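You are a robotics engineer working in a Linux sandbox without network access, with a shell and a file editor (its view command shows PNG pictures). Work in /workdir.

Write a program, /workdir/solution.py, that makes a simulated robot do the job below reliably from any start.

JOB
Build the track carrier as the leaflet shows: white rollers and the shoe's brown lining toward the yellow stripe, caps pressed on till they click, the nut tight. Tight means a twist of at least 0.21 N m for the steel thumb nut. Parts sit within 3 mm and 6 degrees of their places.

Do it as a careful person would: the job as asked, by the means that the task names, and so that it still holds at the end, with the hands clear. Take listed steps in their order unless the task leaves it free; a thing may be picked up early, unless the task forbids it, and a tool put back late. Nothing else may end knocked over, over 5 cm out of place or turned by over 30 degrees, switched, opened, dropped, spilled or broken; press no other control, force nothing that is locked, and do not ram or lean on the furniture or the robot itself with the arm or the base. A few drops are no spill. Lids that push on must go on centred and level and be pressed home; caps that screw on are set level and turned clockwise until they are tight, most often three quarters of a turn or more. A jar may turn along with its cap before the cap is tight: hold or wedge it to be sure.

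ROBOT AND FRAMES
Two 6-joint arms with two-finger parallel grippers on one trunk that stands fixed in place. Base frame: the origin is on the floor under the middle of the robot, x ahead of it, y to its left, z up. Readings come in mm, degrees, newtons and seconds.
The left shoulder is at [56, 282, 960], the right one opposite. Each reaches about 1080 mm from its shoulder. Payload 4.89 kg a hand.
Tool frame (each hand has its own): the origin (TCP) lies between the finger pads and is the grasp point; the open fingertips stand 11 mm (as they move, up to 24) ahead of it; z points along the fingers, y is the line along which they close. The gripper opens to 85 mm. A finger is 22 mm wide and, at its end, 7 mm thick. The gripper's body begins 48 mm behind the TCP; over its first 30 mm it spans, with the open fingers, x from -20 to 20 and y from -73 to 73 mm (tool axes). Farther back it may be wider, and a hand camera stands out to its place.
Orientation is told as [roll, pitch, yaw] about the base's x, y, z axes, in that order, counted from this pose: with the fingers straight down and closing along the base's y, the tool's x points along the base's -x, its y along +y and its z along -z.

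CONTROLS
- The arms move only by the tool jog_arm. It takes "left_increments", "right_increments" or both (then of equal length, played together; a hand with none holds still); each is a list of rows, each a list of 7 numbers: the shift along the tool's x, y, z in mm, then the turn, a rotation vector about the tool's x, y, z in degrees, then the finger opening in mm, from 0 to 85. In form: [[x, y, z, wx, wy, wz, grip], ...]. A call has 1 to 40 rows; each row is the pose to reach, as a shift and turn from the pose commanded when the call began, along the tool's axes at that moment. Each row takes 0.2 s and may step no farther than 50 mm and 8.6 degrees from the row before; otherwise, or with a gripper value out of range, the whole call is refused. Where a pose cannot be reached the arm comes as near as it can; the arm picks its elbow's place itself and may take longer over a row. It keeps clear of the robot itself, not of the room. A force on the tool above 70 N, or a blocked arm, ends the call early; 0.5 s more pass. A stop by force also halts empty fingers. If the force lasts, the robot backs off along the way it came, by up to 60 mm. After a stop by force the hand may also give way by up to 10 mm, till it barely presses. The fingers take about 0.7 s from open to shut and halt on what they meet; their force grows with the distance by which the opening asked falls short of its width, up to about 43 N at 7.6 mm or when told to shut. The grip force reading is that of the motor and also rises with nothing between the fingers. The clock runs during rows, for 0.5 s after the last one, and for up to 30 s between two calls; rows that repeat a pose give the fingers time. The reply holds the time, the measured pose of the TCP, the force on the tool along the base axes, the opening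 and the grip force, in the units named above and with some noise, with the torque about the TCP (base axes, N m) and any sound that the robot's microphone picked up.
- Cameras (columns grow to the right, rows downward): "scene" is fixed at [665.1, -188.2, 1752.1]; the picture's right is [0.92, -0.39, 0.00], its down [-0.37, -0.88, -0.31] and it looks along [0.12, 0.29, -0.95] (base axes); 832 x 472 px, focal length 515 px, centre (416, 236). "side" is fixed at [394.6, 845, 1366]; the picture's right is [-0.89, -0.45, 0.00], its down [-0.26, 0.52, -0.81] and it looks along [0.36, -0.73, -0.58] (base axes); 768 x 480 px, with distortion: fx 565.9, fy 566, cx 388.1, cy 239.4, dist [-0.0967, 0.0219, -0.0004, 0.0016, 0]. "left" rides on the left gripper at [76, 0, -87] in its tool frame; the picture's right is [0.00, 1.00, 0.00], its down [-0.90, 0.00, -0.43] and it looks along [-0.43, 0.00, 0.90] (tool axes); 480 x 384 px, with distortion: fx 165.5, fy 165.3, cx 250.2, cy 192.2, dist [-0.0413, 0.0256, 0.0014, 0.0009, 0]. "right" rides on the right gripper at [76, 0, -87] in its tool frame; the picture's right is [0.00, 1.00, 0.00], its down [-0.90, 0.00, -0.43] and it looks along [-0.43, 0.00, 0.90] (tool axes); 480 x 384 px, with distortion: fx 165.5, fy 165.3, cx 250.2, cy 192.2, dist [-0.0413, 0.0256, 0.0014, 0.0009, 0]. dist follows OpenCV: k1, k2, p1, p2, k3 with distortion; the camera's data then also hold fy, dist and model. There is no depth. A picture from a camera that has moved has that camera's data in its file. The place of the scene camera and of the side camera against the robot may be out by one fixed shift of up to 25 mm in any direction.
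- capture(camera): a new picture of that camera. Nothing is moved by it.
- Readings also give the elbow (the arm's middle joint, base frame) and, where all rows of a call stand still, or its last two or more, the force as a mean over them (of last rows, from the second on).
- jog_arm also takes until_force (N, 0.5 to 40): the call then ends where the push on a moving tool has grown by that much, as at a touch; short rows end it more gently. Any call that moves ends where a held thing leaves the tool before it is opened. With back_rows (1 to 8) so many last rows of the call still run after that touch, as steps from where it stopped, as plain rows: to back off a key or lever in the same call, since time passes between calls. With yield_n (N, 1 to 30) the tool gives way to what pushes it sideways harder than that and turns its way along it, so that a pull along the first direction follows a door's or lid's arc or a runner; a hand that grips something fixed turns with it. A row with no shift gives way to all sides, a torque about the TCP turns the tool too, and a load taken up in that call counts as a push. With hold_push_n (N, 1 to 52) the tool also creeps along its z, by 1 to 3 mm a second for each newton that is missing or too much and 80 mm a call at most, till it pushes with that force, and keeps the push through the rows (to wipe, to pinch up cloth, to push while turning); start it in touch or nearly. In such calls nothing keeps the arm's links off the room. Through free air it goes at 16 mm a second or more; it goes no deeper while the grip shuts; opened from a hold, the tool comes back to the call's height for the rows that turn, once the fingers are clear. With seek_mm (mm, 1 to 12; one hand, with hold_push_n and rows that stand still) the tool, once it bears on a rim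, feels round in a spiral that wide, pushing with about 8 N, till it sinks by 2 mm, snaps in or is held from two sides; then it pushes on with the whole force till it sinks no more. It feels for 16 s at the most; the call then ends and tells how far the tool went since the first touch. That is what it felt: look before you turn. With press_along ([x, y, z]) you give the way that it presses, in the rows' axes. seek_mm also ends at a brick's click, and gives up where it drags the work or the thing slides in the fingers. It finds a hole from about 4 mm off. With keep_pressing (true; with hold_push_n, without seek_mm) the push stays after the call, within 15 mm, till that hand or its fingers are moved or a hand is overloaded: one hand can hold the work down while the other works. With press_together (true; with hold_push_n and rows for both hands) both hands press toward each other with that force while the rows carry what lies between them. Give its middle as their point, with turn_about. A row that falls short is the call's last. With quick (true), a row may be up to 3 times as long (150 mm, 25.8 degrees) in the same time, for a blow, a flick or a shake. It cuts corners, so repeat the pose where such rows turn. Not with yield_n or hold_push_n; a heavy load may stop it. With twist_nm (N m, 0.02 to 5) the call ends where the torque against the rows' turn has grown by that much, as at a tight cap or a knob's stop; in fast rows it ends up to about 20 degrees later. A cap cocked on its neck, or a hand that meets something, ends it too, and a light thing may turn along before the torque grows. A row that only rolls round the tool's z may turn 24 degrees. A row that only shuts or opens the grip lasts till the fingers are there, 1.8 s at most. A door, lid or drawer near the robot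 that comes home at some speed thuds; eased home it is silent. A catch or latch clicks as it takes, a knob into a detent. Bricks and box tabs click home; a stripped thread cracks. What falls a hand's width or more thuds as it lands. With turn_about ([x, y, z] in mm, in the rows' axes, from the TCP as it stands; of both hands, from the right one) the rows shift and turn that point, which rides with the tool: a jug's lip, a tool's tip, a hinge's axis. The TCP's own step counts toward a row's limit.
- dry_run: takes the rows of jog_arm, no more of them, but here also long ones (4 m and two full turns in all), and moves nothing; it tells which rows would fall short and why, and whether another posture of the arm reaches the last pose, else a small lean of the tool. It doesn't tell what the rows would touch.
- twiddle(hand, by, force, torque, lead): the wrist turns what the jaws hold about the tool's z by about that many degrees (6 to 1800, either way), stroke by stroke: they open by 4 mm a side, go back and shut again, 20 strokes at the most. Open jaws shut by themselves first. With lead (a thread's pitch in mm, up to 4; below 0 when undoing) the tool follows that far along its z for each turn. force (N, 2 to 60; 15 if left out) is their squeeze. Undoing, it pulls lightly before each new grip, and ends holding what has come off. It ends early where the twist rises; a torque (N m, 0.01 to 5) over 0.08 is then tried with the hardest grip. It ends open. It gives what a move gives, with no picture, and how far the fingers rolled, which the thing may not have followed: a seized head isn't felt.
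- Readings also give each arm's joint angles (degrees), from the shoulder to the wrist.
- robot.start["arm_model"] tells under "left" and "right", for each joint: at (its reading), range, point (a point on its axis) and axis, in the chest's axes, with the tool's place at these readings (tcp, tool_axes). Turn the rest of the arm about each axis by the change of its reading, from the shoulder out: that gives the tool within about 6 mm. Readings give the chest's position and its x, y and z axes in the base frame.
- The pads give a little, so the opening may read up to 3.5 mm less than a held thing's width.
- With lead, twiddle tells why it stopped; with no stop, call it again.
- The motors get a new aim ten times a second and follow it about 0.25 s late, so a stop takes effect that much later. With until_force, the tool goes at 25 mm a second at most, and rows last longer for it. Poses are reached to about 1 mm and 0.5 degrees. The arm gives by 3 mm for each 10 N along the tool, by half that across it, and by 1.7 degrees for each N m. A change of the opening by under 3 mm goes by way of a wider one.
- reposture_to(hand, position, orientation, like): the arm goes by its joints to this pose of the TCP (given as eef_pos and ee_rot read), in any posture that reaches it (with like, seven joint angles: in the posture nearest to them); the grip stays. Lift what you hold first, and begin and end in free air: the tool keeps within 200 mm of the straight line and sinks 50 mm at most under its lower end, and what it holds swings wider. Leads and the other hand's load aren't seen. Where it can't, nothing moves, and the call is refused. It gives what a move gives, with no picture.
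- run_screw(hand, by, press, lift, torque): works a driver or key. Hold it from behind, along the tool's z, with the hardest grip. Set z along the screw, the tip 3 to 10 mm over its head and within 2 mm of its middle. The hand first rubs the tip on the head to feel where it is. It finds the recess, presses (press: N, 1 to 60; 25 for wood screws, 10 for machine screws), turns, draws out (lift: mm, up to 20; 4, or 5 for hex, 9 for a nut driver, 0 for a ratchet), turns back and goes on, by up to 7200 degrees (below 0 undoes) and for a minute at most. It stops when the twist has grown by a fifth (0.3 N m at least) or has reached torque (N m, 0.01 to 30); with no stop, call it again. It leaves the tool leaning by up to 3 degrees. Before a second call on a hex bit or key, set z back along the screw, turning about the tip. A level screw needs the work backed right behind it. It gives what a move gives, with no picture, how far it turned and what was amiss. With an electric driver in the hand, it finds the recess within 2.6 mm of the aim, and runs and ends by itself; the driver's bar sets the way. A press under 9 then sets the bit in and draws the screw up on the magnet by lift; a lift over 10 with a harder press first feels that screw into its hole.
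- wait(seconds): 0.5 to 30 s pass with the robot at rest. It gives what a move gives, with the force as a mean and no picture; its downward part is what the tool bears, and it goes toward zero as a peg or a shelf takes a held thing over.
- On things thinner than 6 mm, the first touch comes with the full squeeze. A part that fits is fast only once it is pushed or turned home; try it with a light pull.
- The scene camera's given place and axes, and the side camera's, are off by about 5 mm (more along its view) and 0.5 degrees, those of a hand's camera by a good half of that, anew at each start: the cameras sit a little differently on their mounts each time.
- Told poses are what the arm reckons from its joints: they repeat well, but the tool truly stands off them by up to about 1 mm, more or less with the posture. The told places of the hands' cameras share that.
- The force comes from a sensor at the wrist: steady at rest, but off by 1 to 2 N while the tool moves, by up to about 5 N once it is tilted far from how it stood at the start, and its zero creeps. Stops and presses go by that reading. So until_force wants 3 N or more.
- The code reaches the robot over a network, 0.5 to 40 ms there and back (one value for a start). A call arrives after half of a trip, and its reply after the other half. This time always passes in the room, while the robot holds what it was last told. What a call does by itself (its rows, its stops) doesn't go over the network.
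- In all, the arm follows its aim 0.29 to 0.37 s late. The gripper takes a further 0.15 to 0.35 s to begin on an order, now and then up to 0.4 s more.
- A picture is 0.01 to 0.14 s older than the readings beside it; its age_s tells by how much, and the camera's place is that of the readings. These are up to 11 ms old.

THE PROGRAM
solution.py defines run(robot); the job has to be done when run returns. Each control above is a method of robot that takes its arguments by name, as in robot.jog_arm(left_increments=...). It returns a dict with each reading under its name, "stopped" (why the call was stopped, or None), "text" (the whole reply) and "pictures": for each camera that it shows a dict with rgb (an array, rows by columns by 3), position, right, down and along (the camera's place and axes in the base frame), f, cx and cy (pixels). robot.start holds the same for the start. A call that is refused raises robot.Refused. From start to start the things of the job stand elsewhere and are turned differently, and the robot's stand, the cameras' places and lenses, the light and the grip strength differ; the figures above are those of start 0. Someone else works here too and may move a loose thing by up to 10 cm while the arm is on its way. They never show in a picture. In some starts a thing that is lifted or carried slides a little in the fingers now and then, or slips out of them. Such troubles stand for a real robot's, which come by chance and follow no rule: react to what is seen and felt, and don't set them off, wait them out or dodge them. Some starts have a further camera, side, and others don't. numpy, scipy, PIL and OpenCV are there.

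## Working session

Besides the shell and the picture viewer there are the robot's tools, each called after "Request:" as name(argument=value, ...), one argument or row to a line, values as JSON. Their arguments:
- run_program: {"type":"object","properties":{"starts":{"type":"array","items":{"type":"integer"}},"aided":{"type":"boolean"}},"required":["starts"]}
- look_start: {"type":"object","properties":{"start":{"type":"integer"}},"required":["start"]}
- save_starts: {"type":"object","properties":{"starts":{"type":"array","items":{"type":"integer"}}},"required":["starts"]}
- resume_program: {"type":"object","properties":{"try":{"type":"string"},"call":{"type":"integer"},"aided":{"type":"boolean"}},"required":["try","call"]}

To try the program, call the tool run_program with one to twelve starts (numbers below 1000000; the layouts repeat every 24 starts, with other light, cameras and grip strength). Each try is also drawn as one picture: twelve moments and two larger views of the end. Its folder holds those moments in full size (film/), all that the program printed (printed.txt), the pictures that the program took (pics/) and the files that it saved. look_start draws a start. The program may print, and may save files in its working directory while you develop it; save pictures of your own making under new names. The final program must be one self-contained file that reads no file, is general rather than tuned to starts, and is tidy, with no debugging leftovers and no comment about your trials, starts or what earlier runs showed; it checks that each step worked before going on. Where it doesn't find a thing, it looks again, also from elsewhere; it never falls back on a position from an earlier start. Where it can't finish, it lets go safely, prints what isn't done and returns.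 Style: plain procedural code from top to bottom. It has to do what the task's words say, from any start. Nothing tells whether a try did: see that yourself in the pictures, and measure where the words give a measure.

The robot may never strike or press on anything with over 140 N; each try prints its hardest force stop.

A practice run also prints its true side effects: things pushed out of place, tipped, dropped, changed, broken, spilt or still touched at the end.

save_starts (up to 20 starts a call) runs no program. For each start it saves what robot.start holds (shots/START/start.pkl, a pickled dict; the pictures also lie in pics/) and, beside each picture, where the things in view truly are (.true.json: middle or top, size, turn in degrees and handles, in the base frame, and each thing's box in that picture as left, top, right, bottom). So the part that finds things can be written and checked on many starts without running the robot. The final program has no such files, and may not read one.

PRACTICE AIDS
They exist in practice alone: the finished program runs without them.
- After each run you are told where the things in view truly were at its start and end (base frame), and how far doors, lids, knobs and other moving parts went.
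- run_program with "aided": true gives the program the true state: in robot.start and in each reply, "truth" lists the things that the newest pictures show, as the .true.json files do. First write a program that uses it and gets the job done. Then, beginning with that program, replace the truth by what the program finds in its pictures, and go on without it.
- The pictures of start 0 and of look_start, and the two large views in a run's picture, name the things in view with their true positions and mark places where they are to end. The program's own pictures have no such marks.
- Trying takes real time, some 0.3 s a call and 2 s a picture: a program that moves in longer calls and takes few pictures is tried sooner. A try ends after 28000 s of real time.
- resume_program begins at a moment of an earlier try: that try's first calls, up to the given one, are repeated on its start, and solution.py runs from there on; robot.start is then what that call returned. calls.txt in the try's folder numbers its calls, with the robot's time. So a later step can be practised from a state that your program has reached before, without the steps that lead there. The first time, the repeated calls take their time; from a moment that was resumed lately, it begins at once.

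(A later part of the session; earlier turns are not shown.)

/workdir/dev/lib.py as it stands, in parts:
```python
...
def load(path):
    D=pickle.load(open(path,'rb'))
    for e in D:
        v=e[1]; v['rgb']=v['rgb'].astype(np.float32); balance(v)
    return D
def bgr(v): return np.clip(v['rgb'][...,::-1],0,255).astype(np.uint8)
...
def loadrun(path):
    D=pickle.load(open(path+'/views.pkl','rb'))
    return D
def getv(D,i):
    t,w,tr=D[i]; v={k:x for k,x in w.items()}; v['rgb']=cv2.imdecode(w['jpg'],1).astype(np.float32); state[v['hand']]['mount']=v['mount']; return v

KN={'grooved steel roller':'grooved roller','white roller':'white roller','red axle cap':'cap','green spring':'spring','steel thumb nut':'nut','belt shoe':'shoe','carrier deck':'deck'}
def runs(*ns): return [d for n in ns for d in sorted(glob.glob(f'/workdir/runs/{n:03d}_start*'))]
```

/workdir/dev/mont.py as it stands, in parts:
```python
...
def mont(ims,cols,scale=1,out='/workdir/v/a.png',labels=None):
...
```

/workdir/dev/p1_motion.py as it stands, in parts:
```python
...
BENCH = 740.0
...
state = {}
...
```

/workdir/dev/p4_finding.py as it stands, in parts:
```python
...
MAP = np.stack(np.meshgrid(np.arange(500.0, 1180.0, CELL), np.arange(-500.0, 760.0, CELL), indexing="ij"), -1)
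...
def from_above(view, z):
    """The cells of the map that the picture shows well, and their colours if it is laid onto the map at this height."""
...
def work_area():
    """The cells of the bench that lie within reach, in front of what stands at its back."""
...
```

```bash
cd /workdir/dev; cat dbg.py; cat x7.py; cat sm.py; cat lib.py; cat mont.py; cat ed.py; ls ../runs | tail -30
```

```text
import pickle, time, traceback
np.set_printoptions(precision=1,suppress=True,linewidth=200)
DATA=[]; TAG=[]
KN={'grooved steel roller':'grooved roller','white roller':'white roller','red axle cap':'cap','green spring':'spring','steel thumb nut':'nut','belt shoe':'shoe','carrier deck':'deck'}
def log(*a):
    with open('log.txt','a') as f: print(f"{state['reply']['clock']:5.0f}",*a,file=f)
def tr_of(r):
    t=r.get('truth',[]); return t['things'] if isinstance(t,dict) else t
def near_truth(p,kind):
    c=[t for t in state.get('truth',[]) if KN.get(t['name'])==kind]
    return min(c,key=lambda t:np.linalg.norm(np.array(t['centre'])-p)) if c else None
def wrapf(name,after,before=None):
    f=globals()[name]
    def g(*a,**k):
        TAG.append(name)
        if before: before(*a,**k)
        try: r=f(*a,**k)
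        finally: TAG.pop()
        if after: after(r,*a,**k)
        return r
    globals()[name]=g
def a_act(r,name,**k):
    if name=='capture': state['truth']=tr_of(r); return
    ex=[l for l in r['text'].split('\n') if not l.startswith(('left_','right_','clock','chest','left joints allow','right joints allow','stopped in','truth','strokes','stops so far'))]
    s=(r['stopped'] or '')
    if 'changed by as much' in s or 'torque grew' in s or 'it sank and' in s: s=''
    if s or ex: log('     !',TAG[-1:],s[:110],' '.join(ex)[:170])
wrapf('act',a_act)
CALLS=[]
def a_move(r,h,*g,**k):
    R=state['reply']; CALLS.append(dict(t=R['clock'],tag=list(TAG),h=h,goal=np.array(g[-1]) if g else None,cmd=state[h]['pose'].copy(),meas=measured(h),op=float(R[h+'_opening']),grip=state[h]['grip'],F=reading(h,'ft_force'),T=reading(h,'wrist_torque'),r=r,k=k,text=R['text'][-300:]))
wrapf('move',a_move)
wrapf('bears_twist',lambda r,t:log('   twist' if r else '   TWIST',t,r,'gf',reading('left','gripper_force'),'z,yaw',CALLS[-2]['meas'][2:4],CALLS[-1]['meas'][2:4]))
wrapf('room_on_deck',lambda r,k,s:r or log('  NO ROOM'))
def a_pic(v,h):
    w={k:x for k,x in v.items() if k!='rgb'}; w['jpg']=cv2.imencode('.png',np.clip(v['rgb'],0,255).astype(np.uint8))[1]; w['mount']=state[h]['mount'].copy(); w['deck']=state['deck']; w['clock']=state['reply']['clock']
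    DATA.append((list(TAG),w,state['truth'])); v['n']=len(DATA)-1
wrapf('picture_from',a_pic)
wrapf('mount_from_fingers',lambda r,h,v:log('fingers',h,round(r,2),state[h]['mount'][:3]))
wrapf('mount_from_deck',lambda r,h,v:log('deckcal',round(r,2),state[h]['mount'],state['deck']))
wrapf('survey',lambda r:log('SURVEY',r,state['deck'],' '.join(f"{t['kind'][:2]}{t['likeness']:.2f}" for t in state['loose'] if t['likeness']>.3)))
def a_rec(p,kind,views,near,sup):
    if 'search_deck' in TAG: return
    t=near_truth(p['place'],kind)
    log('  seen',kind,p['place'],'tilt',round(tilt(p['axes'])),'m',round(p['match'],2),'sup',len(sup),'#',views[0]['n'],views[0]['hand'][0],('T',p['place']-t['centre'],t['tilt']) if t else '',[round(float(openness(p,views,e)),2) for e in(1,-1)] if kind=='cap' and tilt(p['axes'])>1 else '')
wrapf('recognise',a_rec)
wrapf('search_deck',lambda p,k:log('  SEARCHED',p and (p['place'],round(tilt(p['axes'])),round(p['match'],2)),[(t['centre'],t['tilt']) for t in state['truth'] if 'nut' in t['name']],'#',len(DATA)-3))
wrapf('examine',lambda r,t:(r is None or r['match']<LEAST_MATCH[t['kind']]) and log('  REJECTED',t['kind'],t['place'],round(t['likeness'],2),'#',len(DATA)-3))
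def a_plan(g,part,*a,cramped=False):
    if g: log('  plan','mount' if a else 'CRAMPED' if cramped else 'MOVE',g['hand'][0],g['pose'][3:5],'->',round(g['put_yaw']),round(g['put_lean']),g.get('place',''),'off',g['offset'],'h',round(g['height'],1),'cost',round(g['cost']))
    elif cramped: log('  NO PLAN')
wrapf('plan_mounting',a_plan); wrapf('plan_moving',a_plan)
wrapf('pick_up',lambda r,p,g,exactly:(not r) and log('  PICK FAILED',[(round(c['op'],1),round(float(c['meas'][2]-c['goal'][2]),1) if c['goal'] is not None else '',int(bool(c['r']))) for c in CALLS[-3:]],state['lastfit'][0][:2],round(state['lastfit'][1],2),'#',len(DATA)-1))
def a_sih(r,g,v):
    t=near_truth(v['tcp'],g['kind']); tt=((np.array(t['centre'])-v['tcp'])@v['axes']-g['offset'],t['tilt']) if t else ''
    log('   SLID' if r or (t and tt[0][2]>2.5) else '   hand',round(r,1),'op',v['opening'],'#',v['n'],tt)
wrapf('slid_down',a_sih)
_fo=fit_outlines
def fit_outlines(s,start,spread,reaches,*a):
    r=_fo(s,start,spread,reaches,*a); state['lastfit']=(r[0]-start,r[1])
    return r
wrapf('follow_deck',lambda r,v,*a:(r is None or r>4) and log('   DECK MOVED',r and round(r,1),state['deck'],'#',v['n']))
for n in ('spot_deck','view_of','look_at_deck','reach_down','glide'): wrapf(n,None)
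wrapf('put_down',lambda r,g:r or log('  LOST ON THE WAY')); wrapf('set_aside',lambda r,g:None)
wrapf('line_up',lambda r,g,s:r is None and log('  LINE UP FAILED',reading('left','opening')))
wrapf('pull_deck',lambda r:log('  PULLED',r,state['deck']))
wrapf('press_cap_home',lambda r,*a:log('  PRESSED HOME',r))
def rel(g,seated): return (reading('left','eef_pos')-seated[:3])@turn(UP,seated[3])
def b_slide(g,seated,spot): state['cur']=(g,seated)
wrapf('slide_on',lambda r,g,s,sp:log('   slide',r,rel(g,s),'F',reading('left','ft_force')@turn(UP,s[3]),'op',reading('left','opening')),b_slide)
wrapf('press',lambda r,n,rows,*a,**k:log('    press',n,k,rel(*state['cur']),'F',reading('left','ft_force')),lambda n,rows,*a,**k:k and log('    BEARS',rel(*state['cur'])))
wrapf('tighten_nut',lambda r,*a:log('   tight',r))
def a_sits(r,kind,spot,v):
    t=near_truth(on_deck(spot,20),kind); log('   onpin' if r<(11 if kind=='spring' else 3) or (kind=='nut' and r<10) else '   NOT ON PIN',round(r,1),round(state['lastfit'][1],2),'#',len(DATA)-1,(t['foot_top_z'][0],t['tilt']) if t else '')
wrapf('height_on_pin',a_sits)
wrapf('make_fast',None); wrapf('put_on',None)
wrapf('fit_on',lambda r,k,s:r or log('STEP FAILED'),lambda k,s:log('STEP',k,s))
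_run=run
def run(robot):
    t0=time.time()
    try: _run(robot)
    except Exception:
        log(traceback.format_exc()); print('CRASH')
    log('END done',len(state['done']),'pics',len(DATA),'real',round(time.time()-t0),'cpu',round(time.process_time()))
    print('done',len(state['done']))
    pickle.dump(DATA,open('views.pkl','wb')); pickle.dump(CALLS,open('calls.pkl','wb'))

# practice harness: drops parts over the deck on purpose, and skips running the nut down
_line_up=line_up; DROPPED={}; RNG=[]
def line_up(grasp,spot):
    if not RNG: RNG.append(np.random.default_rng(int(abs(state['deck'][0])*1000)))
    rng=RNG[0]; kind=grasp['kind']; key=(kind,spot); n=DROPPED[key]=DROPPED.get(key,0)+1
    if (kind=='shoe' and n<=3) or (kind=='nut' and n<=1) or (n==1 and rng.random()<.25):
        at=(round(rng.uniform(-90,90)),round(rng.uniform(-50,50)))
        pose=pulled_in('left',at_height(pose_holding(on_deck(at),grasp['offset'],grasp['put_yaw']+rng.uniform(-40,40),grasp['put_lean']),TRAVEL))
        if kind=='shoe' and n==3:
            at=free_places('shoe')[0][0]; pose=np.array([at[0],at[1],800.,heading('left',at)+rng.choice([-90,90]),0,rng.choice([-55,55])])
        travel('left',pose)
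        move('left',grip=grasp['width']+14.,hold=4); rise('left'); move('left',grip=0.); log('  FORCED DROP',at)
        return None
    return _line_up(grasp,spot)
def make_fast(grasp,spot,clicks,_f=make_fast):
    return height_on_pin('nut',spot,look_at_deck(spot,grasp['put_yaw']))<10 if grasp['kind']=='nut' else _f(grasp,spot,clicks)
import sys,re,glob
# compact anomaly digest of run logs
for d in sorted(glob.glob(f'/workdir/runs/{sys.argv[1]}_start*'),key=lambda x:int(x.split('start')[-1])):
    if len(sys.argv)>2 and d.split('start')[-1] not in sys.argv[2].split(','): continue
    L=open(d+'/log.txt').read().split('\n'); print('==',d.split('/')[-1],L[-2].strip()); step=None; n=0; prev=''
    for l in L[:-2]:
        t=l[:5].strip(); b=' '.join(l[5:].split())
        if b.startswith('STEP ') and 'FAILED' not in b: step=b[5:].replace('.0','').replace(' roller','').replace(' ',''); continue
        if re.match(r'(fingers|deckcal|seen|plan mount|hand|slide True|onpin|press|tight True|twist|deck \[|plan MOVE|\! \[.(move|tighten_nut|press).\] (heard: snap|fingers rolled|the left tool|the twist))',b): 
            m=re.match(r'plan MOVE (.)',b)
            if m: print('  ',t,step,'MOVE',m.group(1),re.sub(r'off.*cost','c',b[12:])); n+=1
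            prev=b
            continue
        if b.startswith('SURVEY'):
            if step is None: continue
            b=b[:12]
        if b.startswith('REJECTED') and prev.startswith('seen'): b+=' | '+prev[prev.index('tilt'):][:60]
        print('  ',t,step,b[:150]); prev=b; n+=1
        if n>int(sys.argv[3] if len(sys.argv)>3 else 14): print('   ...'); break
import pickle,glob,sys,time,os
from mont import mont
for f in sorted(glob.glob('/workdir/dev/p[0-9]_*.py')): exec(compile(open(f).read(),f,'exec'))
np.set_printoptions(precision=2,suppress=True,linewidth=170)
state.update(hindered=[],left={'mount':np.zeros(6)},right={'mount':np.zeros(6)})
def load(path):
    D=pickle.load(open(path,'rb'))
    for e in D:
        v=e[1]; v['rgb']=v['rgb'].astype(np.float32); balance(v)
    return D
def bgr(v): return np.clip(v['rgb'][...,::-1],0,255).astype(np.uint8)
def draw(v,outl,place,axes,half=32,scale=5,centre=None,mount=None):
    c=project(v,np.array(place if centre is None else centre,float),mount).astype(int)
    hx,hy=(half,half) if np.isscalar(half) else half
    im=cv2.getRectSubPix(bgr(v),(2*hx+1,2*hy+1),(float(c[0]),float(c[1])))
    im=cv2.resize(im,None,fx=scale,fy=scale,interpolation=cv2.INTER_CUBIC)
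    for name,P,T in outl((camera(v,mount)[0]-place)@axes):
        W=P@axes.T+place
        for u,s in zip(project(v,W,mount),in_sight(v,W)):
            q=(u-c+[hx,hy]+.5)*scale
            cv2.circle(im,(int(q[0]),int(q[1])),1,(0,255,255) if s else (255,0,255),-1)
    return im

def loadrun(path):
    D=pickle.load(open(path+'/views.pkl','rb'))
    return D
def getv(D,i):
    t,w,tr=D[i]; v={k:x for k,x in w.items()}; v['rgb']=cv2.imdecode(w['jpg'],1).astype(np.float32); state[v['hand']]['mount']=v['mount']; return v

KN={'grooved steel roller':'grooved roller','white roller':'white roller','red axle cap':'cap','green spring':'spring','steel thumb nut':'nut','belt shoe':'shoe','carrier deck':'deck'}
def runs(*ns): return [d for n in ns for d in sorted(glob.glob(f'/workdir/runs/{n:03d}_start*'))]
import sys,cv2,numpy as np
def mont(ims,cols,scale=1,out='/workdir/v/a.png',labels=None):
    o=[]
    for i,x in enumerate(ims):
        x=cv2.resize(x,None,fx=scale,fy=scale,interpolation=cv2.INTER_CUBIC) if scale!=1 else x.copy()
        if labels: cv2.putText(x,str(labels[i]),(3,14),0,0.5,(0,255,255),1)
        o.append(x)
    H=max(x.shape[0] for x in o);W=max(x.shape[1] for x in o)
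    o=[np.pad(x,((0,H-x.shape[0]),(0,W-x.shape[1]),(0,0))) for x in o]
    while len(o)%cols:o.append(o[0]*0)
    cv2.imwrite(out,np.vstack([np.hstack(o[i:i+cols]) for i in range(0,len(o),cols)]))
def sub(f,a,b):
    s=open(f).read(); assert s.count(a)==1,(f,a,s.count(a)); open(f,'w').write(s.replace(a,b))
def cut(f,a,b,new):
    s=open(f).read(); i=s.index(a); j=s.index(b,i+1) if b else len(s); open(f,'w').write(s[:i]+new+s[j:])
021_start148
021_start149
021_start150
021_start156
021_start159
021_start163
021_start166
021_start167
022_start169
022_start170
022_start173
022_start174
022_start180
022_start183
022_start187
022_start190
022_start193
022_start214
022_start217
022_start241
023_start265
023_start266
023_start268
023_start270
023_start272
023_start275
023_start276
023_start279
023_start281
023_start284
```

```bash
cd /workdir/runs; grep -n -i "force\|blocked" 023_start275/log.txt | grep -v FORCED | cut -c1-220 | head; echo; grep -n -i "force\|blocked" 023_start276/log.txt | grep -v FORCED | cut -c1-220 | head -20; echo; grep -n "STEP" 023_start275/log.txt | tail -3; awk '/STEP nut/{f=1} f' 023_start275/log.txt | cut -c1-170 | head -50
```

```text
151: 1282      ! ['move'] stopped in row 7 (left hand): the force on the tool passed its limit at 72 N (the readings are from after the  
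214: 2067      ! ['move'] stopped in row 6 (left hand): the force on the tool passed its limit at 78 N (the readings are from after the  

166: 1420      ! ['move'] stopped in row 5 (left hand): the arm was blocked (forearm on something outside); the commanded pose is now th the left forearm leant on something, up to 23 N
187: 1722      ! ['move'] stopped in row 7 (left hand): the force on the tool passed its limit at 78 N (the readings are from after the  
226: 2191      ! ['move'] stopped in row 7 (left hand): the force on the tool passed its limit at 80 N (the readings are from after the  
236: 2314      ! ['move'] stopped in row 6 (left hand): the force on the tool passed its limit at 89 N (the readings are from after the  
252: 2560      ! ['move'] stopped in row 7 (left hand): the force on the tool passed its limit at 70 N (the readings are from after the  
267: 2737      ! ['move'] stopped in row 5 (left hand): the force on the tool passed its limit at 70 N (the readings are from after the  
289: 3029      ! ['move'] stopped in row 7 (left hand): the force on the tool passed its limit at 71 N (the readings are from after the  
300: 3158      ! ['move'] stopped in row 6 (left hand): the force on the tool passed its limit at 79 N (the readings are from after the  
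322: 3445      ! ['move'] stopped in row 7 (left hand): the force on the tool passed its limit at 70 N (the readings are from after the  
326: 3462      ! ['move'] stopped in row 6 (left hand): the force on the tool passed its limit at 81 N (the readings are from after the  
351: 3829      ! ['move'] stopped in row 7 (left hand): the force on the tool passed its limit at 70 N (the readings are from after the  
367: 4013      ! ['move'] stopped in row 6 (left hand): the force on the tool passed its limit at 106 N (the readings are from after the 
388: 4297      ! ['move'] stopped in row 7 (left hand): the force on the tool passed its limit at 79 N (the readings are from after the  
399: 4424      ! ['move'] stopped in row 6 (left hand): the force on the tool passed its limit at 76 N (the readings are from after the  
415: 4680      ! ['move'] stopped in row 7 (left hand): the force on the tool passed its limit at 70 N (the readings are from after the  
427: 4829      ! ['move'] stopped in row 6 (left hand): the force on the tool passed its limit at 80 N (the readings are from after the  

87:  527 STEP shoe (0.0, 0.0)
124:  943 STEP nut (0.0, 0.0)
229: 2274 STEP FAILED
  943 STEP nut (0.0, 0.0)
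  956   seen nut [903.1 -91.1 747. ] tilt 0 m 0.6 sup 1 # 214 r ('T', array([ 1.1, -1.1,  0. ]), 0) 
  956   plan MOVE r [6.8 8. ] -> 11 8 [ 635. -105.  740.] off [ 4.   0.  20.8] h 7.0 cost 5
  987   seen nut [ 635.2 -105.9  747. ] tilt 0 m 0.76 sup 1 # 217 l ('T', array([ 1.2, -0.9,  0. ]), 0) 
  987   plan mount l [-38.5   0. ] -> -18 0  off [ 0.   0.  19.9] h 7.0 cost 0
 1003   FORCED DROP (38, -29)
 1006   LOST ON THE WAY
 1040 SURVEY True [770.6 126.4 754.2 -96.8] nu0.91 sp0.80 nu0.42 nu0.33 sh0.31
 1049   REJECTED nut [1075.  600.  748.] 0.91 # 233
 1055   seen nut [832.9 742.6 754. ] tilt 90 m 0.1 sup 1 # 236 l ('T', array([ 97.9, 653.6, -14. ]), 90) 
 1055   REJECTED nut [825. 730. 748.] 0.42 # 236
 1068   SEARCHED None [([735.0, 89.0, 768.0], 90)] # 239
 1124 SURVEY True [770.7 126.1 754.2 -96.8] sh0.62 sp0.52 nu0.39 nu0.38 nu0.33 nu0.32
 1133   seen nut [815.8 151.3 747. ] tilt 0 m 0.22 sup 2 # 254 l ('T', array([ 80.8,  62.3, -21. ]), 90) 
 1133   REJECTED nut [815.  142.5 748. ] 0.33 # 254
 1141   REJECTED nut [812.5  82.5 748. ] 0.27 # 257
 1153   seen nut [1028.8 -100.1  754. ] tilt 90 m 0.28 sup 2 # 260 r ('T', array([ 293.8, -189.1,  -14. ]), 90) 
 1153   REJECTED nut [1042.5 -110.   748. ] 0.39 # 260
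 1167   REJECTED nut [947.5 727.5 748. ] 0.38 # 263
 1174   REJECTED nut [912.5 735.  748. ] 0.32 # 266
 1186   SEARCHED None [([735.0, 89.0, 768.0], 90)] # 269
 1242 SURVEY True [770.7 126.  754.2 -96.8] nu0.60 sh0.30
 1251   REJECTED nut [977.5 727.5 748. ] 0.6 # 284
 1261   seen nut [794.1  44.9 768.2] tilt 90 m 0.15 sup 3 # 287 l ('T', array([ 59.1, -44.1,   0.2]), 90) 
 1261   REJECTED nut [817.5 107.5 748. ] 0.26 # 287
 1269   REJECTED nut [707.5 147.5 748. ] 0.18 # 290
 1276   REJECTED nut [830.  527.5 748. ] 0.25 # 293
 1282      ! ['move'] stopped in row 7 (left hand): the force on the tool passed its limit at 72 N (the readings are from after the  
 1282   REJECTED nut [662.5 717.5 748. ] 0.24 # 296
 1296   REJECTED nut [ 575. -175.  748.] 0.21 # 299
 1305   SEARCHED None [([735.0, 89.0, 768.0], 90)] # 302
 1360 SURVEY True [770.6 126.1 754.2 -96.8] nu0.90 sp0.73 nu0.40 nu0.39 nu0.33 sh0.31 nu0.31
 1370   REJECTED nut [1072.5  600.   748. ] 0.9 # 317
 1376   REJECTED nut [965.  732.5 748. ] 0.4 # 320
 1383   seen nut [831.3 736.8 747. ] tilt 0 m 0.05 sup 1 # 323 l ('T', array([ 96.3, 647.8, -21. ]), 90) 
 1383   REJECTED nut [822.5 730.  748. ] 0.39 # 323
 1396   seen nut [722.8  96.5 754. ] tilt 90 m 0.19 sup 2 # 326 l ('T', array([-12.2,   7.5, -14. ]), 90) 
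 1396   REJECTED nut [702.5 100.  748. ] 0.2 # 326
 1403   seen nut [721.2 107.3 762. ] tilt 90 m 0.13 sup 2 # 329 l ('T', array([-13.8,  18.3,  -6. ]), 90) 
 1403   REJECTED nut [705. 125. 748.] 0.19 # 329
 1412   REJECTED nut [867.5 730.  748. ] 0.33 # 332
 1426   SEARCHED None [([735.0, 89.0, 768.0], 90)] # 335
 1426   plan MOVE r [-120.6  -48. ] -> 10 32 [ 627.5 -115.   740. ] off [ 3.   0.  20.8] h 8.1 cost 45
 1465   PICK FAILED [(8.1, '', 0), (46.8, '', 0), (46.8, -0.4, 0)] [-2.1  1.1] 0.24 # 337
 1476   REJECTED nut [1028.8 -100.1  754. ] 1.1 # 338
 1492   SEARCHED None [([735.0, 89.0, 768.0], 90)] # 341
 1544 SURVEY True [770.5 126.  754.2 -96.8] sp0.56 sh0.54 nu0.38 nu0.33 sh0.32 nu0.31 sh0.30
 1553   seen nut [815.6 151.4 747. ] tilt 0 m 0.22 sup 2 # 356 l ('T', array([ 80.6,  62.4, -21. ]), 90) 
 1553   REJECTED nut [815.  142.5 748. ] 0.31 # 356
 1562   REJECTED nut [945.  727.5 748. ] 0.38 # 359
```

```bash
cd /workdir/runs; python3 - <<'E'
import pickle,numpy as np
np.set_printoptions(precision=0,suppress=True,linewidth=200)
for s in (275,276):
    C=pickle.load(open(f'023_start{s}/calls.pkl','rb'))
    for i,c in enumerate(C):
        if c['r'] and ('limit' in c['r'] or 'blocked' in c['r']):
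            print(s,round(c['t']),c['tag'][-3:],'from',C[i-1]['meas'],'goal',c['goal'],'meas',c['meas'],c['r'][-90:] if 'blocked' in c['r'] else '')
E
grep -A1 -n "limit at\|blocked" 023_start276/log.txt | grep -v "limit\|^--" | cut -c1-130 | head -20; ls 023_start276 023_start276/film | head -40
```

```text
275 1282 ['examine', 'view_of', 'glide'] from [635. 696. 833.  38.   0.   0.] goal [635. 877. 832.  38.   0.   0.] meas [643. 805. 851.  39.   0.   2.] 
275 2067 ['examine', 'view_of', 'glide'] from [610. 710. 833.  40.  -0.   0.] goal [603. 891. 832.  40.   0.   0.] meas [615. 785. 852.  41.   1.   2.] 
276 1420 ['fit_on', 'survey', 'glide'] from [656. 502. 850. 111.  -0. -55.] goal [640. 450. 990.   0.   0.   0.] meas [662. 487. 863. 102.   0. -51.] arm was blocked (forearm on something outside); the commanded pose is now the measured one
276 1722 ['examine', 'view_of', 'glide'] from [661. 663. 833.  34.   0.  -0.] goal [673. 844. 832.  34.   0.   0.] meas [678. 781. 853.  36.   0.   2.] 
276 2191 ['examine', 'view_of', 'glide'] from [661. 663. 832.  34.  -0.  -0.] goal [673. 844. 832.  34.   0.   0.] meas [678. 779. 850.  36.   0.   2.] 
276 2314 ['examine', 'view_of', 'glide'] from [608. 665. 833.  37.   0.  -0.] goal [610. 845. 832.  37.   0.   0.] meas [617. 734. 852.  39.   1.   2.] 
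276 2560 ['examine', 'view_of', 'glide'] from [660. 663. 832.  34.  -0.  -0.] goal [673. 844. 832.  34.   0.   0.] meas [677. 780. 851.  36.   0.   2.] 
276 2737 ['examine', 'view_of', 'glide'] from [607. 664. 831.  37.  -0.   0.] goal [610. 845. 832.  37.   0.   0.] meas [609. 722. 850.  37.  -0.   0.] 
276 3029 ['examine', 'view_of', 'glide'] from [661. 663. 832.  34.   0.  -0.] goal [673. 844. 832.  34.   0.   0.] meas [678. 779. 851.  36.   0.   2.] 
276 3158 ['examine', 'view_of', 'glide'] from [608. 664. 832.  37.   0.  -0.] goal [610. 845. 832.  37.   0.   0.] meas [616. 733. 851.  39.   1.   2.] 
276 3445 ['examine', 'view_of', 'glide'] from [662. 664. 832.  34.  -0.  -0.] goal [673. 844. 832.  34.   0.   0.] meas [675. 778. 852.  35.  -0.   1.] 
276 3462 ['examine', 'view_of', 'glide'] from [600. 663. 832.  37.  -0.  -0.] goal [602. 842. 832.  37.   0.   0.] meas [608. 725. 850.  39.   0.   2.] 
276 3829 ['examine', 'view_of', 'glide'] from [661. 664. 832.  34.  -0.  -0.] goal [673. 844. 832.  34.   0.   0.] meas [677. 778. 851.  36.   0.   2.] 
276 4013 ['examine', 'view_of', 'glide'] from [607. 664. 832.  37.   0.  -0.] goal [610. 845. 832.  37.   0.   0.] meas [618. 735. 852.  38.   1.   2.] 
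276 4297 ['examine', 'view_of', 'glide'] from [662. 662. 832.  34.  -0.  -0.] goal [673. 844. 832.  34.   0.   0.] meas [679. 781. 853.  36.   0.   2.] 
276 4424 ['examine', 'view_of', 'glide'] from [607. 664. 832.  37.  -0.  -0.] goal [610. 845. 832.  37.   0.   0.] meas [616. 731. 850.  39.   0.   2.] 
276 4680 ['examine', 'view_of', 'glide'] from [662. 663. 832.  34.   0.   0.] goal [673. 844. 832.  34.   0.   0.] meas [678. 778. 851.  36.   0.   1.] 
276 4829 ['examine', 'view_of', 'glide'] from [606. 664. 833.  37.  -0.   0.] goal [610. 845. 832.  37.   0.   0.] meas [614. 730. 851.  38.   0.   2.] 
166: 1420      ! ['move'] stopped in row 5 (left hand): the arm was blocked (forearm on something outside); the commanded pose is 
167- 1455 SURVEY True [834.4 122.3 754.2  91.6] sp0.96 sp0.32 nu0.74 sh0.60 nu0.33
188- 1722   REJECTED nut [690.  682.5 748. ] 0.29 # 402
227- 2191   REJECTED nut [690.  682.5 748. ] 0.27 # 507
237- 2314   REJECTED nut [635. 685. 748.] 0.29 # 537
253- 2560   REJECTED nut [690.  682.5 748. ] 0.27 # 588
268- 2737   REJECTED nut [635. 685. 748.] 0.29 # 627
290- 3029   REJECTED nut [690.  682.5 748. ] 0.27 # 696
301- 3158   REJECTED nut [635. 685. 748.] 0.29 # 732
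323- 3445   REJECTED nut [690.  682.5 748. ] 0.27 # 798
327- 3462   REJECTED nut [627.5 682.5 748. ] 0.25 # 804
352- 3829   REJECTED nut [690.  682.5 748. ] 0.29 # 888
368- 4013   REJECTED nut [635. 685. 748.] 0.29 # 930
389- 4297   REJECTED nut [690.  682.5 748. ] 0.31 # 993
400- 4424   REJECTED nut [635. 685. 748.] 0.29 # 1026
416- 4680   REJECTED nut [690.  682.5 748. ] 0.29 # 1080
428- 4829   REJECTED nut [635. 685. 748.] 0.29 # 1116
023_start276:
calls.pkl
calls.txt
film
film.png
log.txt
pics
printed.txt
solution.py
views.pkl

023_start276/film:
00_0s.png
01_101s.png
02_203s.png
03_495s.png
04_842s.png
05_1158s.png
06_1787s.png
07_2320s.png
08_2858s.png
09_3512s.png
10_4102s.png
11_4926s.png
```

```bash
cd /workdir/dev; python3 - <<'E'
from lib import *
D=loadrun('/workdir/runs/023_start276')
ims=[];L=[]
for i in (402,403,404,537,538,539):
    v=getv(D,i); ims.append(bgr(v)); L.append(f"{i} {np.round(v['pose'][:4])}")
mont(ims,3,1,labels=L)
E
ls /workdir/shots | head -50; cat /workdir/start0/pics/000_scene.json | head -30
```

```text
0
1
10
11
12
13
14
15
16
17
18
19
2
20
21
22
23
3
4
5
6
7
8
9
{"position": [665.1, -188.2, 1752.1], "right": [0.9228, -0.3853, 0.0], "down": [-0.3663, -0.8775, -0.3096], "along": [0.1193, 0.2857, -0.9509], "f": 514.7, "cx": 416.0, "cy": 236.0, "age_s": 0.02}
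```

View /workdir/v/a.png

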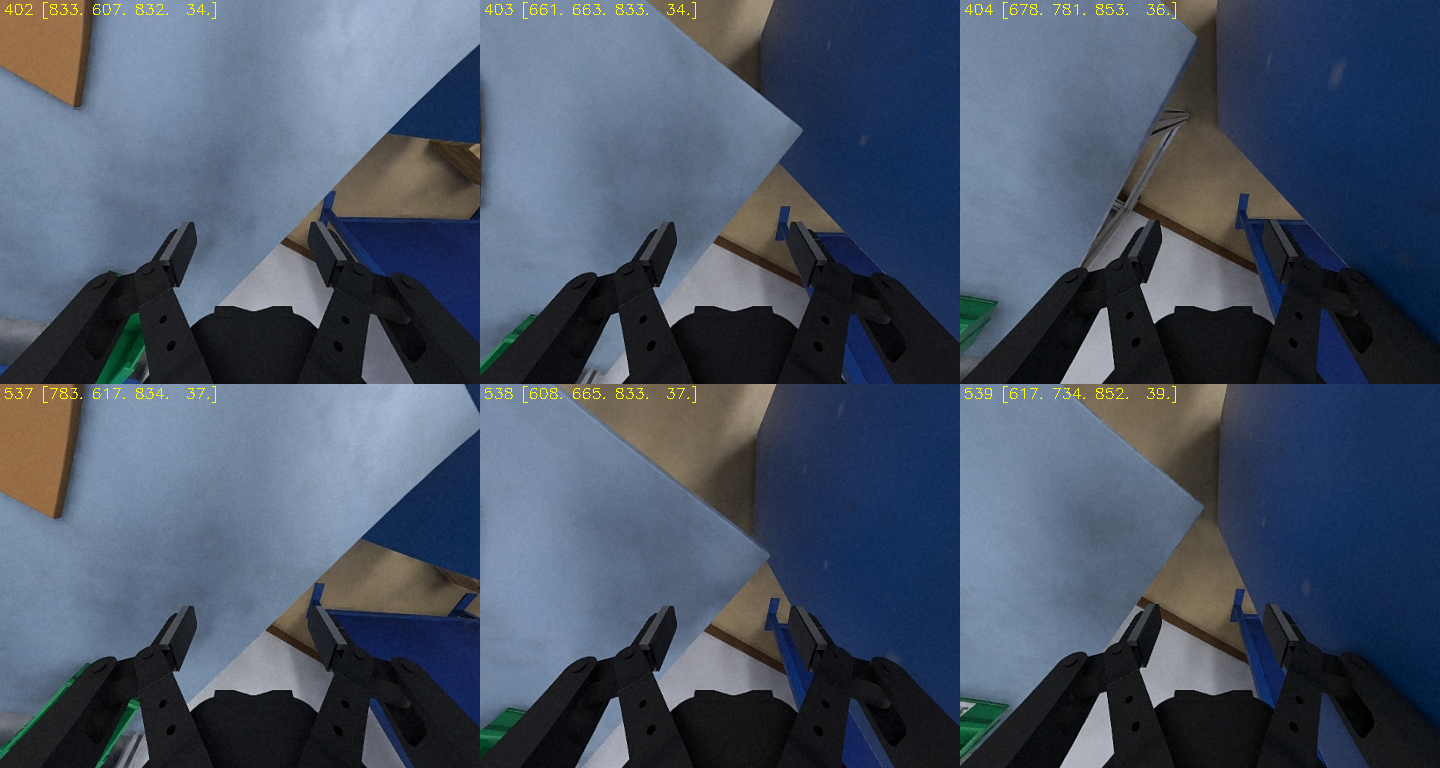

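View /workdir/runs/023_start276/film/06_1787s.png

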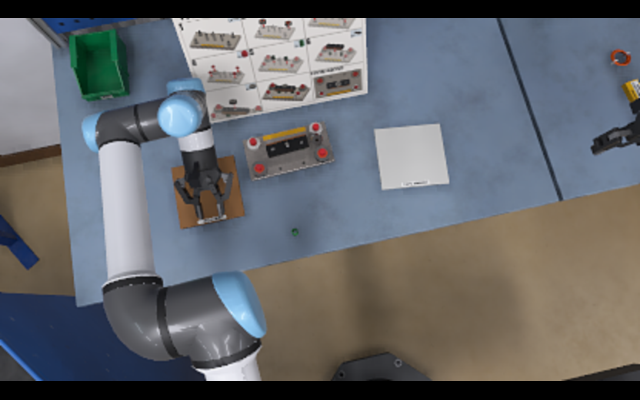

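```bash
cd /workdir/dev; python3 - <<'E'
from lib import *
import json
P=[]
for s in range(24):
    t=json.load(open(sorted(glob.glob(f'/workdir/shots/{s}/**/*scene*.true.json',recursive=True))[0]))
    t=t['things'] if isinstance(t,dict) else t
    c=np.array([x['centre'] for x in t if x['name'] in KN])
    P.append(c)
    if s<1: print([(x['name'],x.get('centre')) for x in t if x['name'] not in KN])
P=np.vstack(P); print(P.min(0),P.max(0))
for d in runs(21,23):
    D=loadrun(d); state.update(covered=np.full(MAP.shape[:2],2),deck=None)
    for i in range(len(D)):
        if 'survey' in D[i][0]:
            v=getv(D,i); seen,colours=from_above(v,BENCH)
            state["covered"][seen]=np.where(colours["bench"][seen],0,state["covered"][seen]+1)
        elif i>20: break
    a=work_area(); m=MAP[a]
    C=pickle.load(open(d+'/calls.pkl','rb'))
    Y=np.array([c['meas'][:3] for c in C])
    print(d[-12:],m.min(0),m.max(0),'hand y',Y[:,1].min().round(),Y[:,1].max().round(),'x',Y[:,0].min().round(),Y[:,0].max().round())
E
```

```text
[('kit board', [804.0, 402.0, 744.0])]
[ 576. -312.  747.] [1019.  570.  773.]
021_start144 [ 620.  -452.5] [1095.  730.] hand y -521.0 708.0 x 603.0 1060.0
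021_start145 [ 572.5 -455. ] [1095.   732.5] hand y -520.0 838.0 x 559.0 1074.0
021_start146 [ 625.  -492.5] [1095.  680.] hand y -521.0 661.0 x 531.0 1016.0
021_start147 [ 622.5 -455. ] [1095.   727.5] hand y -521.0 692.0 x 551.0 1028.0
021_start148 [ 575.  -492.5] [1095.  680.] hand y -521.0 675.0 x 559.0 1001.0
021_start149 [ 622.5 -492.5] [1095.   682.5] hand y -521.0 619.0 x 574.0 1047.0
021_start150 [ 575.  -452.5] [1095.   727.5] hand y -521.0 705.0 x 591.0 987.0
021_start156 [ 575.  -492.5] [1095.  680.] hand y -521.0 634.0 x 564.0 1003.0
021_start159 [ 572.5 -455. ] [1095.  730.] hand y -520.0 529.0 x 582.0 979.0
021_start163 [ 622.5 -492.5] [1095.  680.] hand y -520.0 587.0 x 543.0 1046.0
021_start166 [ 572.5 -492.5] [1095.  750.] hand y -521.0 764.0 x 549.0 1010.0
021_start167 [ 572.5 -492.5] [1095.   677.5] hand y -520.0 581.0 x 566.0 1039.0
023_start265 [ 572.5 -452.5] [1095.  730.] hand y -564.0 899.0 x 584.0 1057.0
023_start266 [ 622.5 -492.5] [1095.   677.5] hand y -557.0 746.0 x 527.0 1055.0
023_start268 [ 572.5 -492.5] [1095.   682.5] hand y -521.0 749.0 x 537.0 1056.0
023_start270 [ 572.5 -450. ] [1095.   732.5] hand y -558.0 883.0 x 548.0 1053.0
023_start272 [ 620.  -492.5] [1095.  750.] hand y -574.0 665.0 x 582.0 1081.0
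023_start275 [ 572.5 -452.5] [1095.  730.] hand y -521.0 894.0 x 531.0 1074.0
023_start276 [ 572.5 -492.5] [1095.   682.5] hand y -557.0 850.0 x 545.0 1079.0
023_start279 [ 572.5 -492.5] [1095.  730.] hand y -521.0 719.0 x 533.0 1069.0
023_start281 [ 572.5 -492.5] [1095.  750.] hand y -564.0 870.0 x 536.0 1063.0
023_start284 [ 572.5 -455. ] [1095.   732.5] hand y -520.0 695.0 x 542.0 1041.0
```

```bash
cd /workdir/dev; python3 - <<'E'
from mont import mont
import cv2,glob
ims=[cv2.imread(sorted(glob.glob(f'/workdir/shots/{s}/**/*scene.png',recursive=True))[0]) for s in (0,3,5,8,11,14,17,20,23)]
mont(ims,3,0.6,out='/workdir/v/b.png')
E
```

```text
(no output)
```

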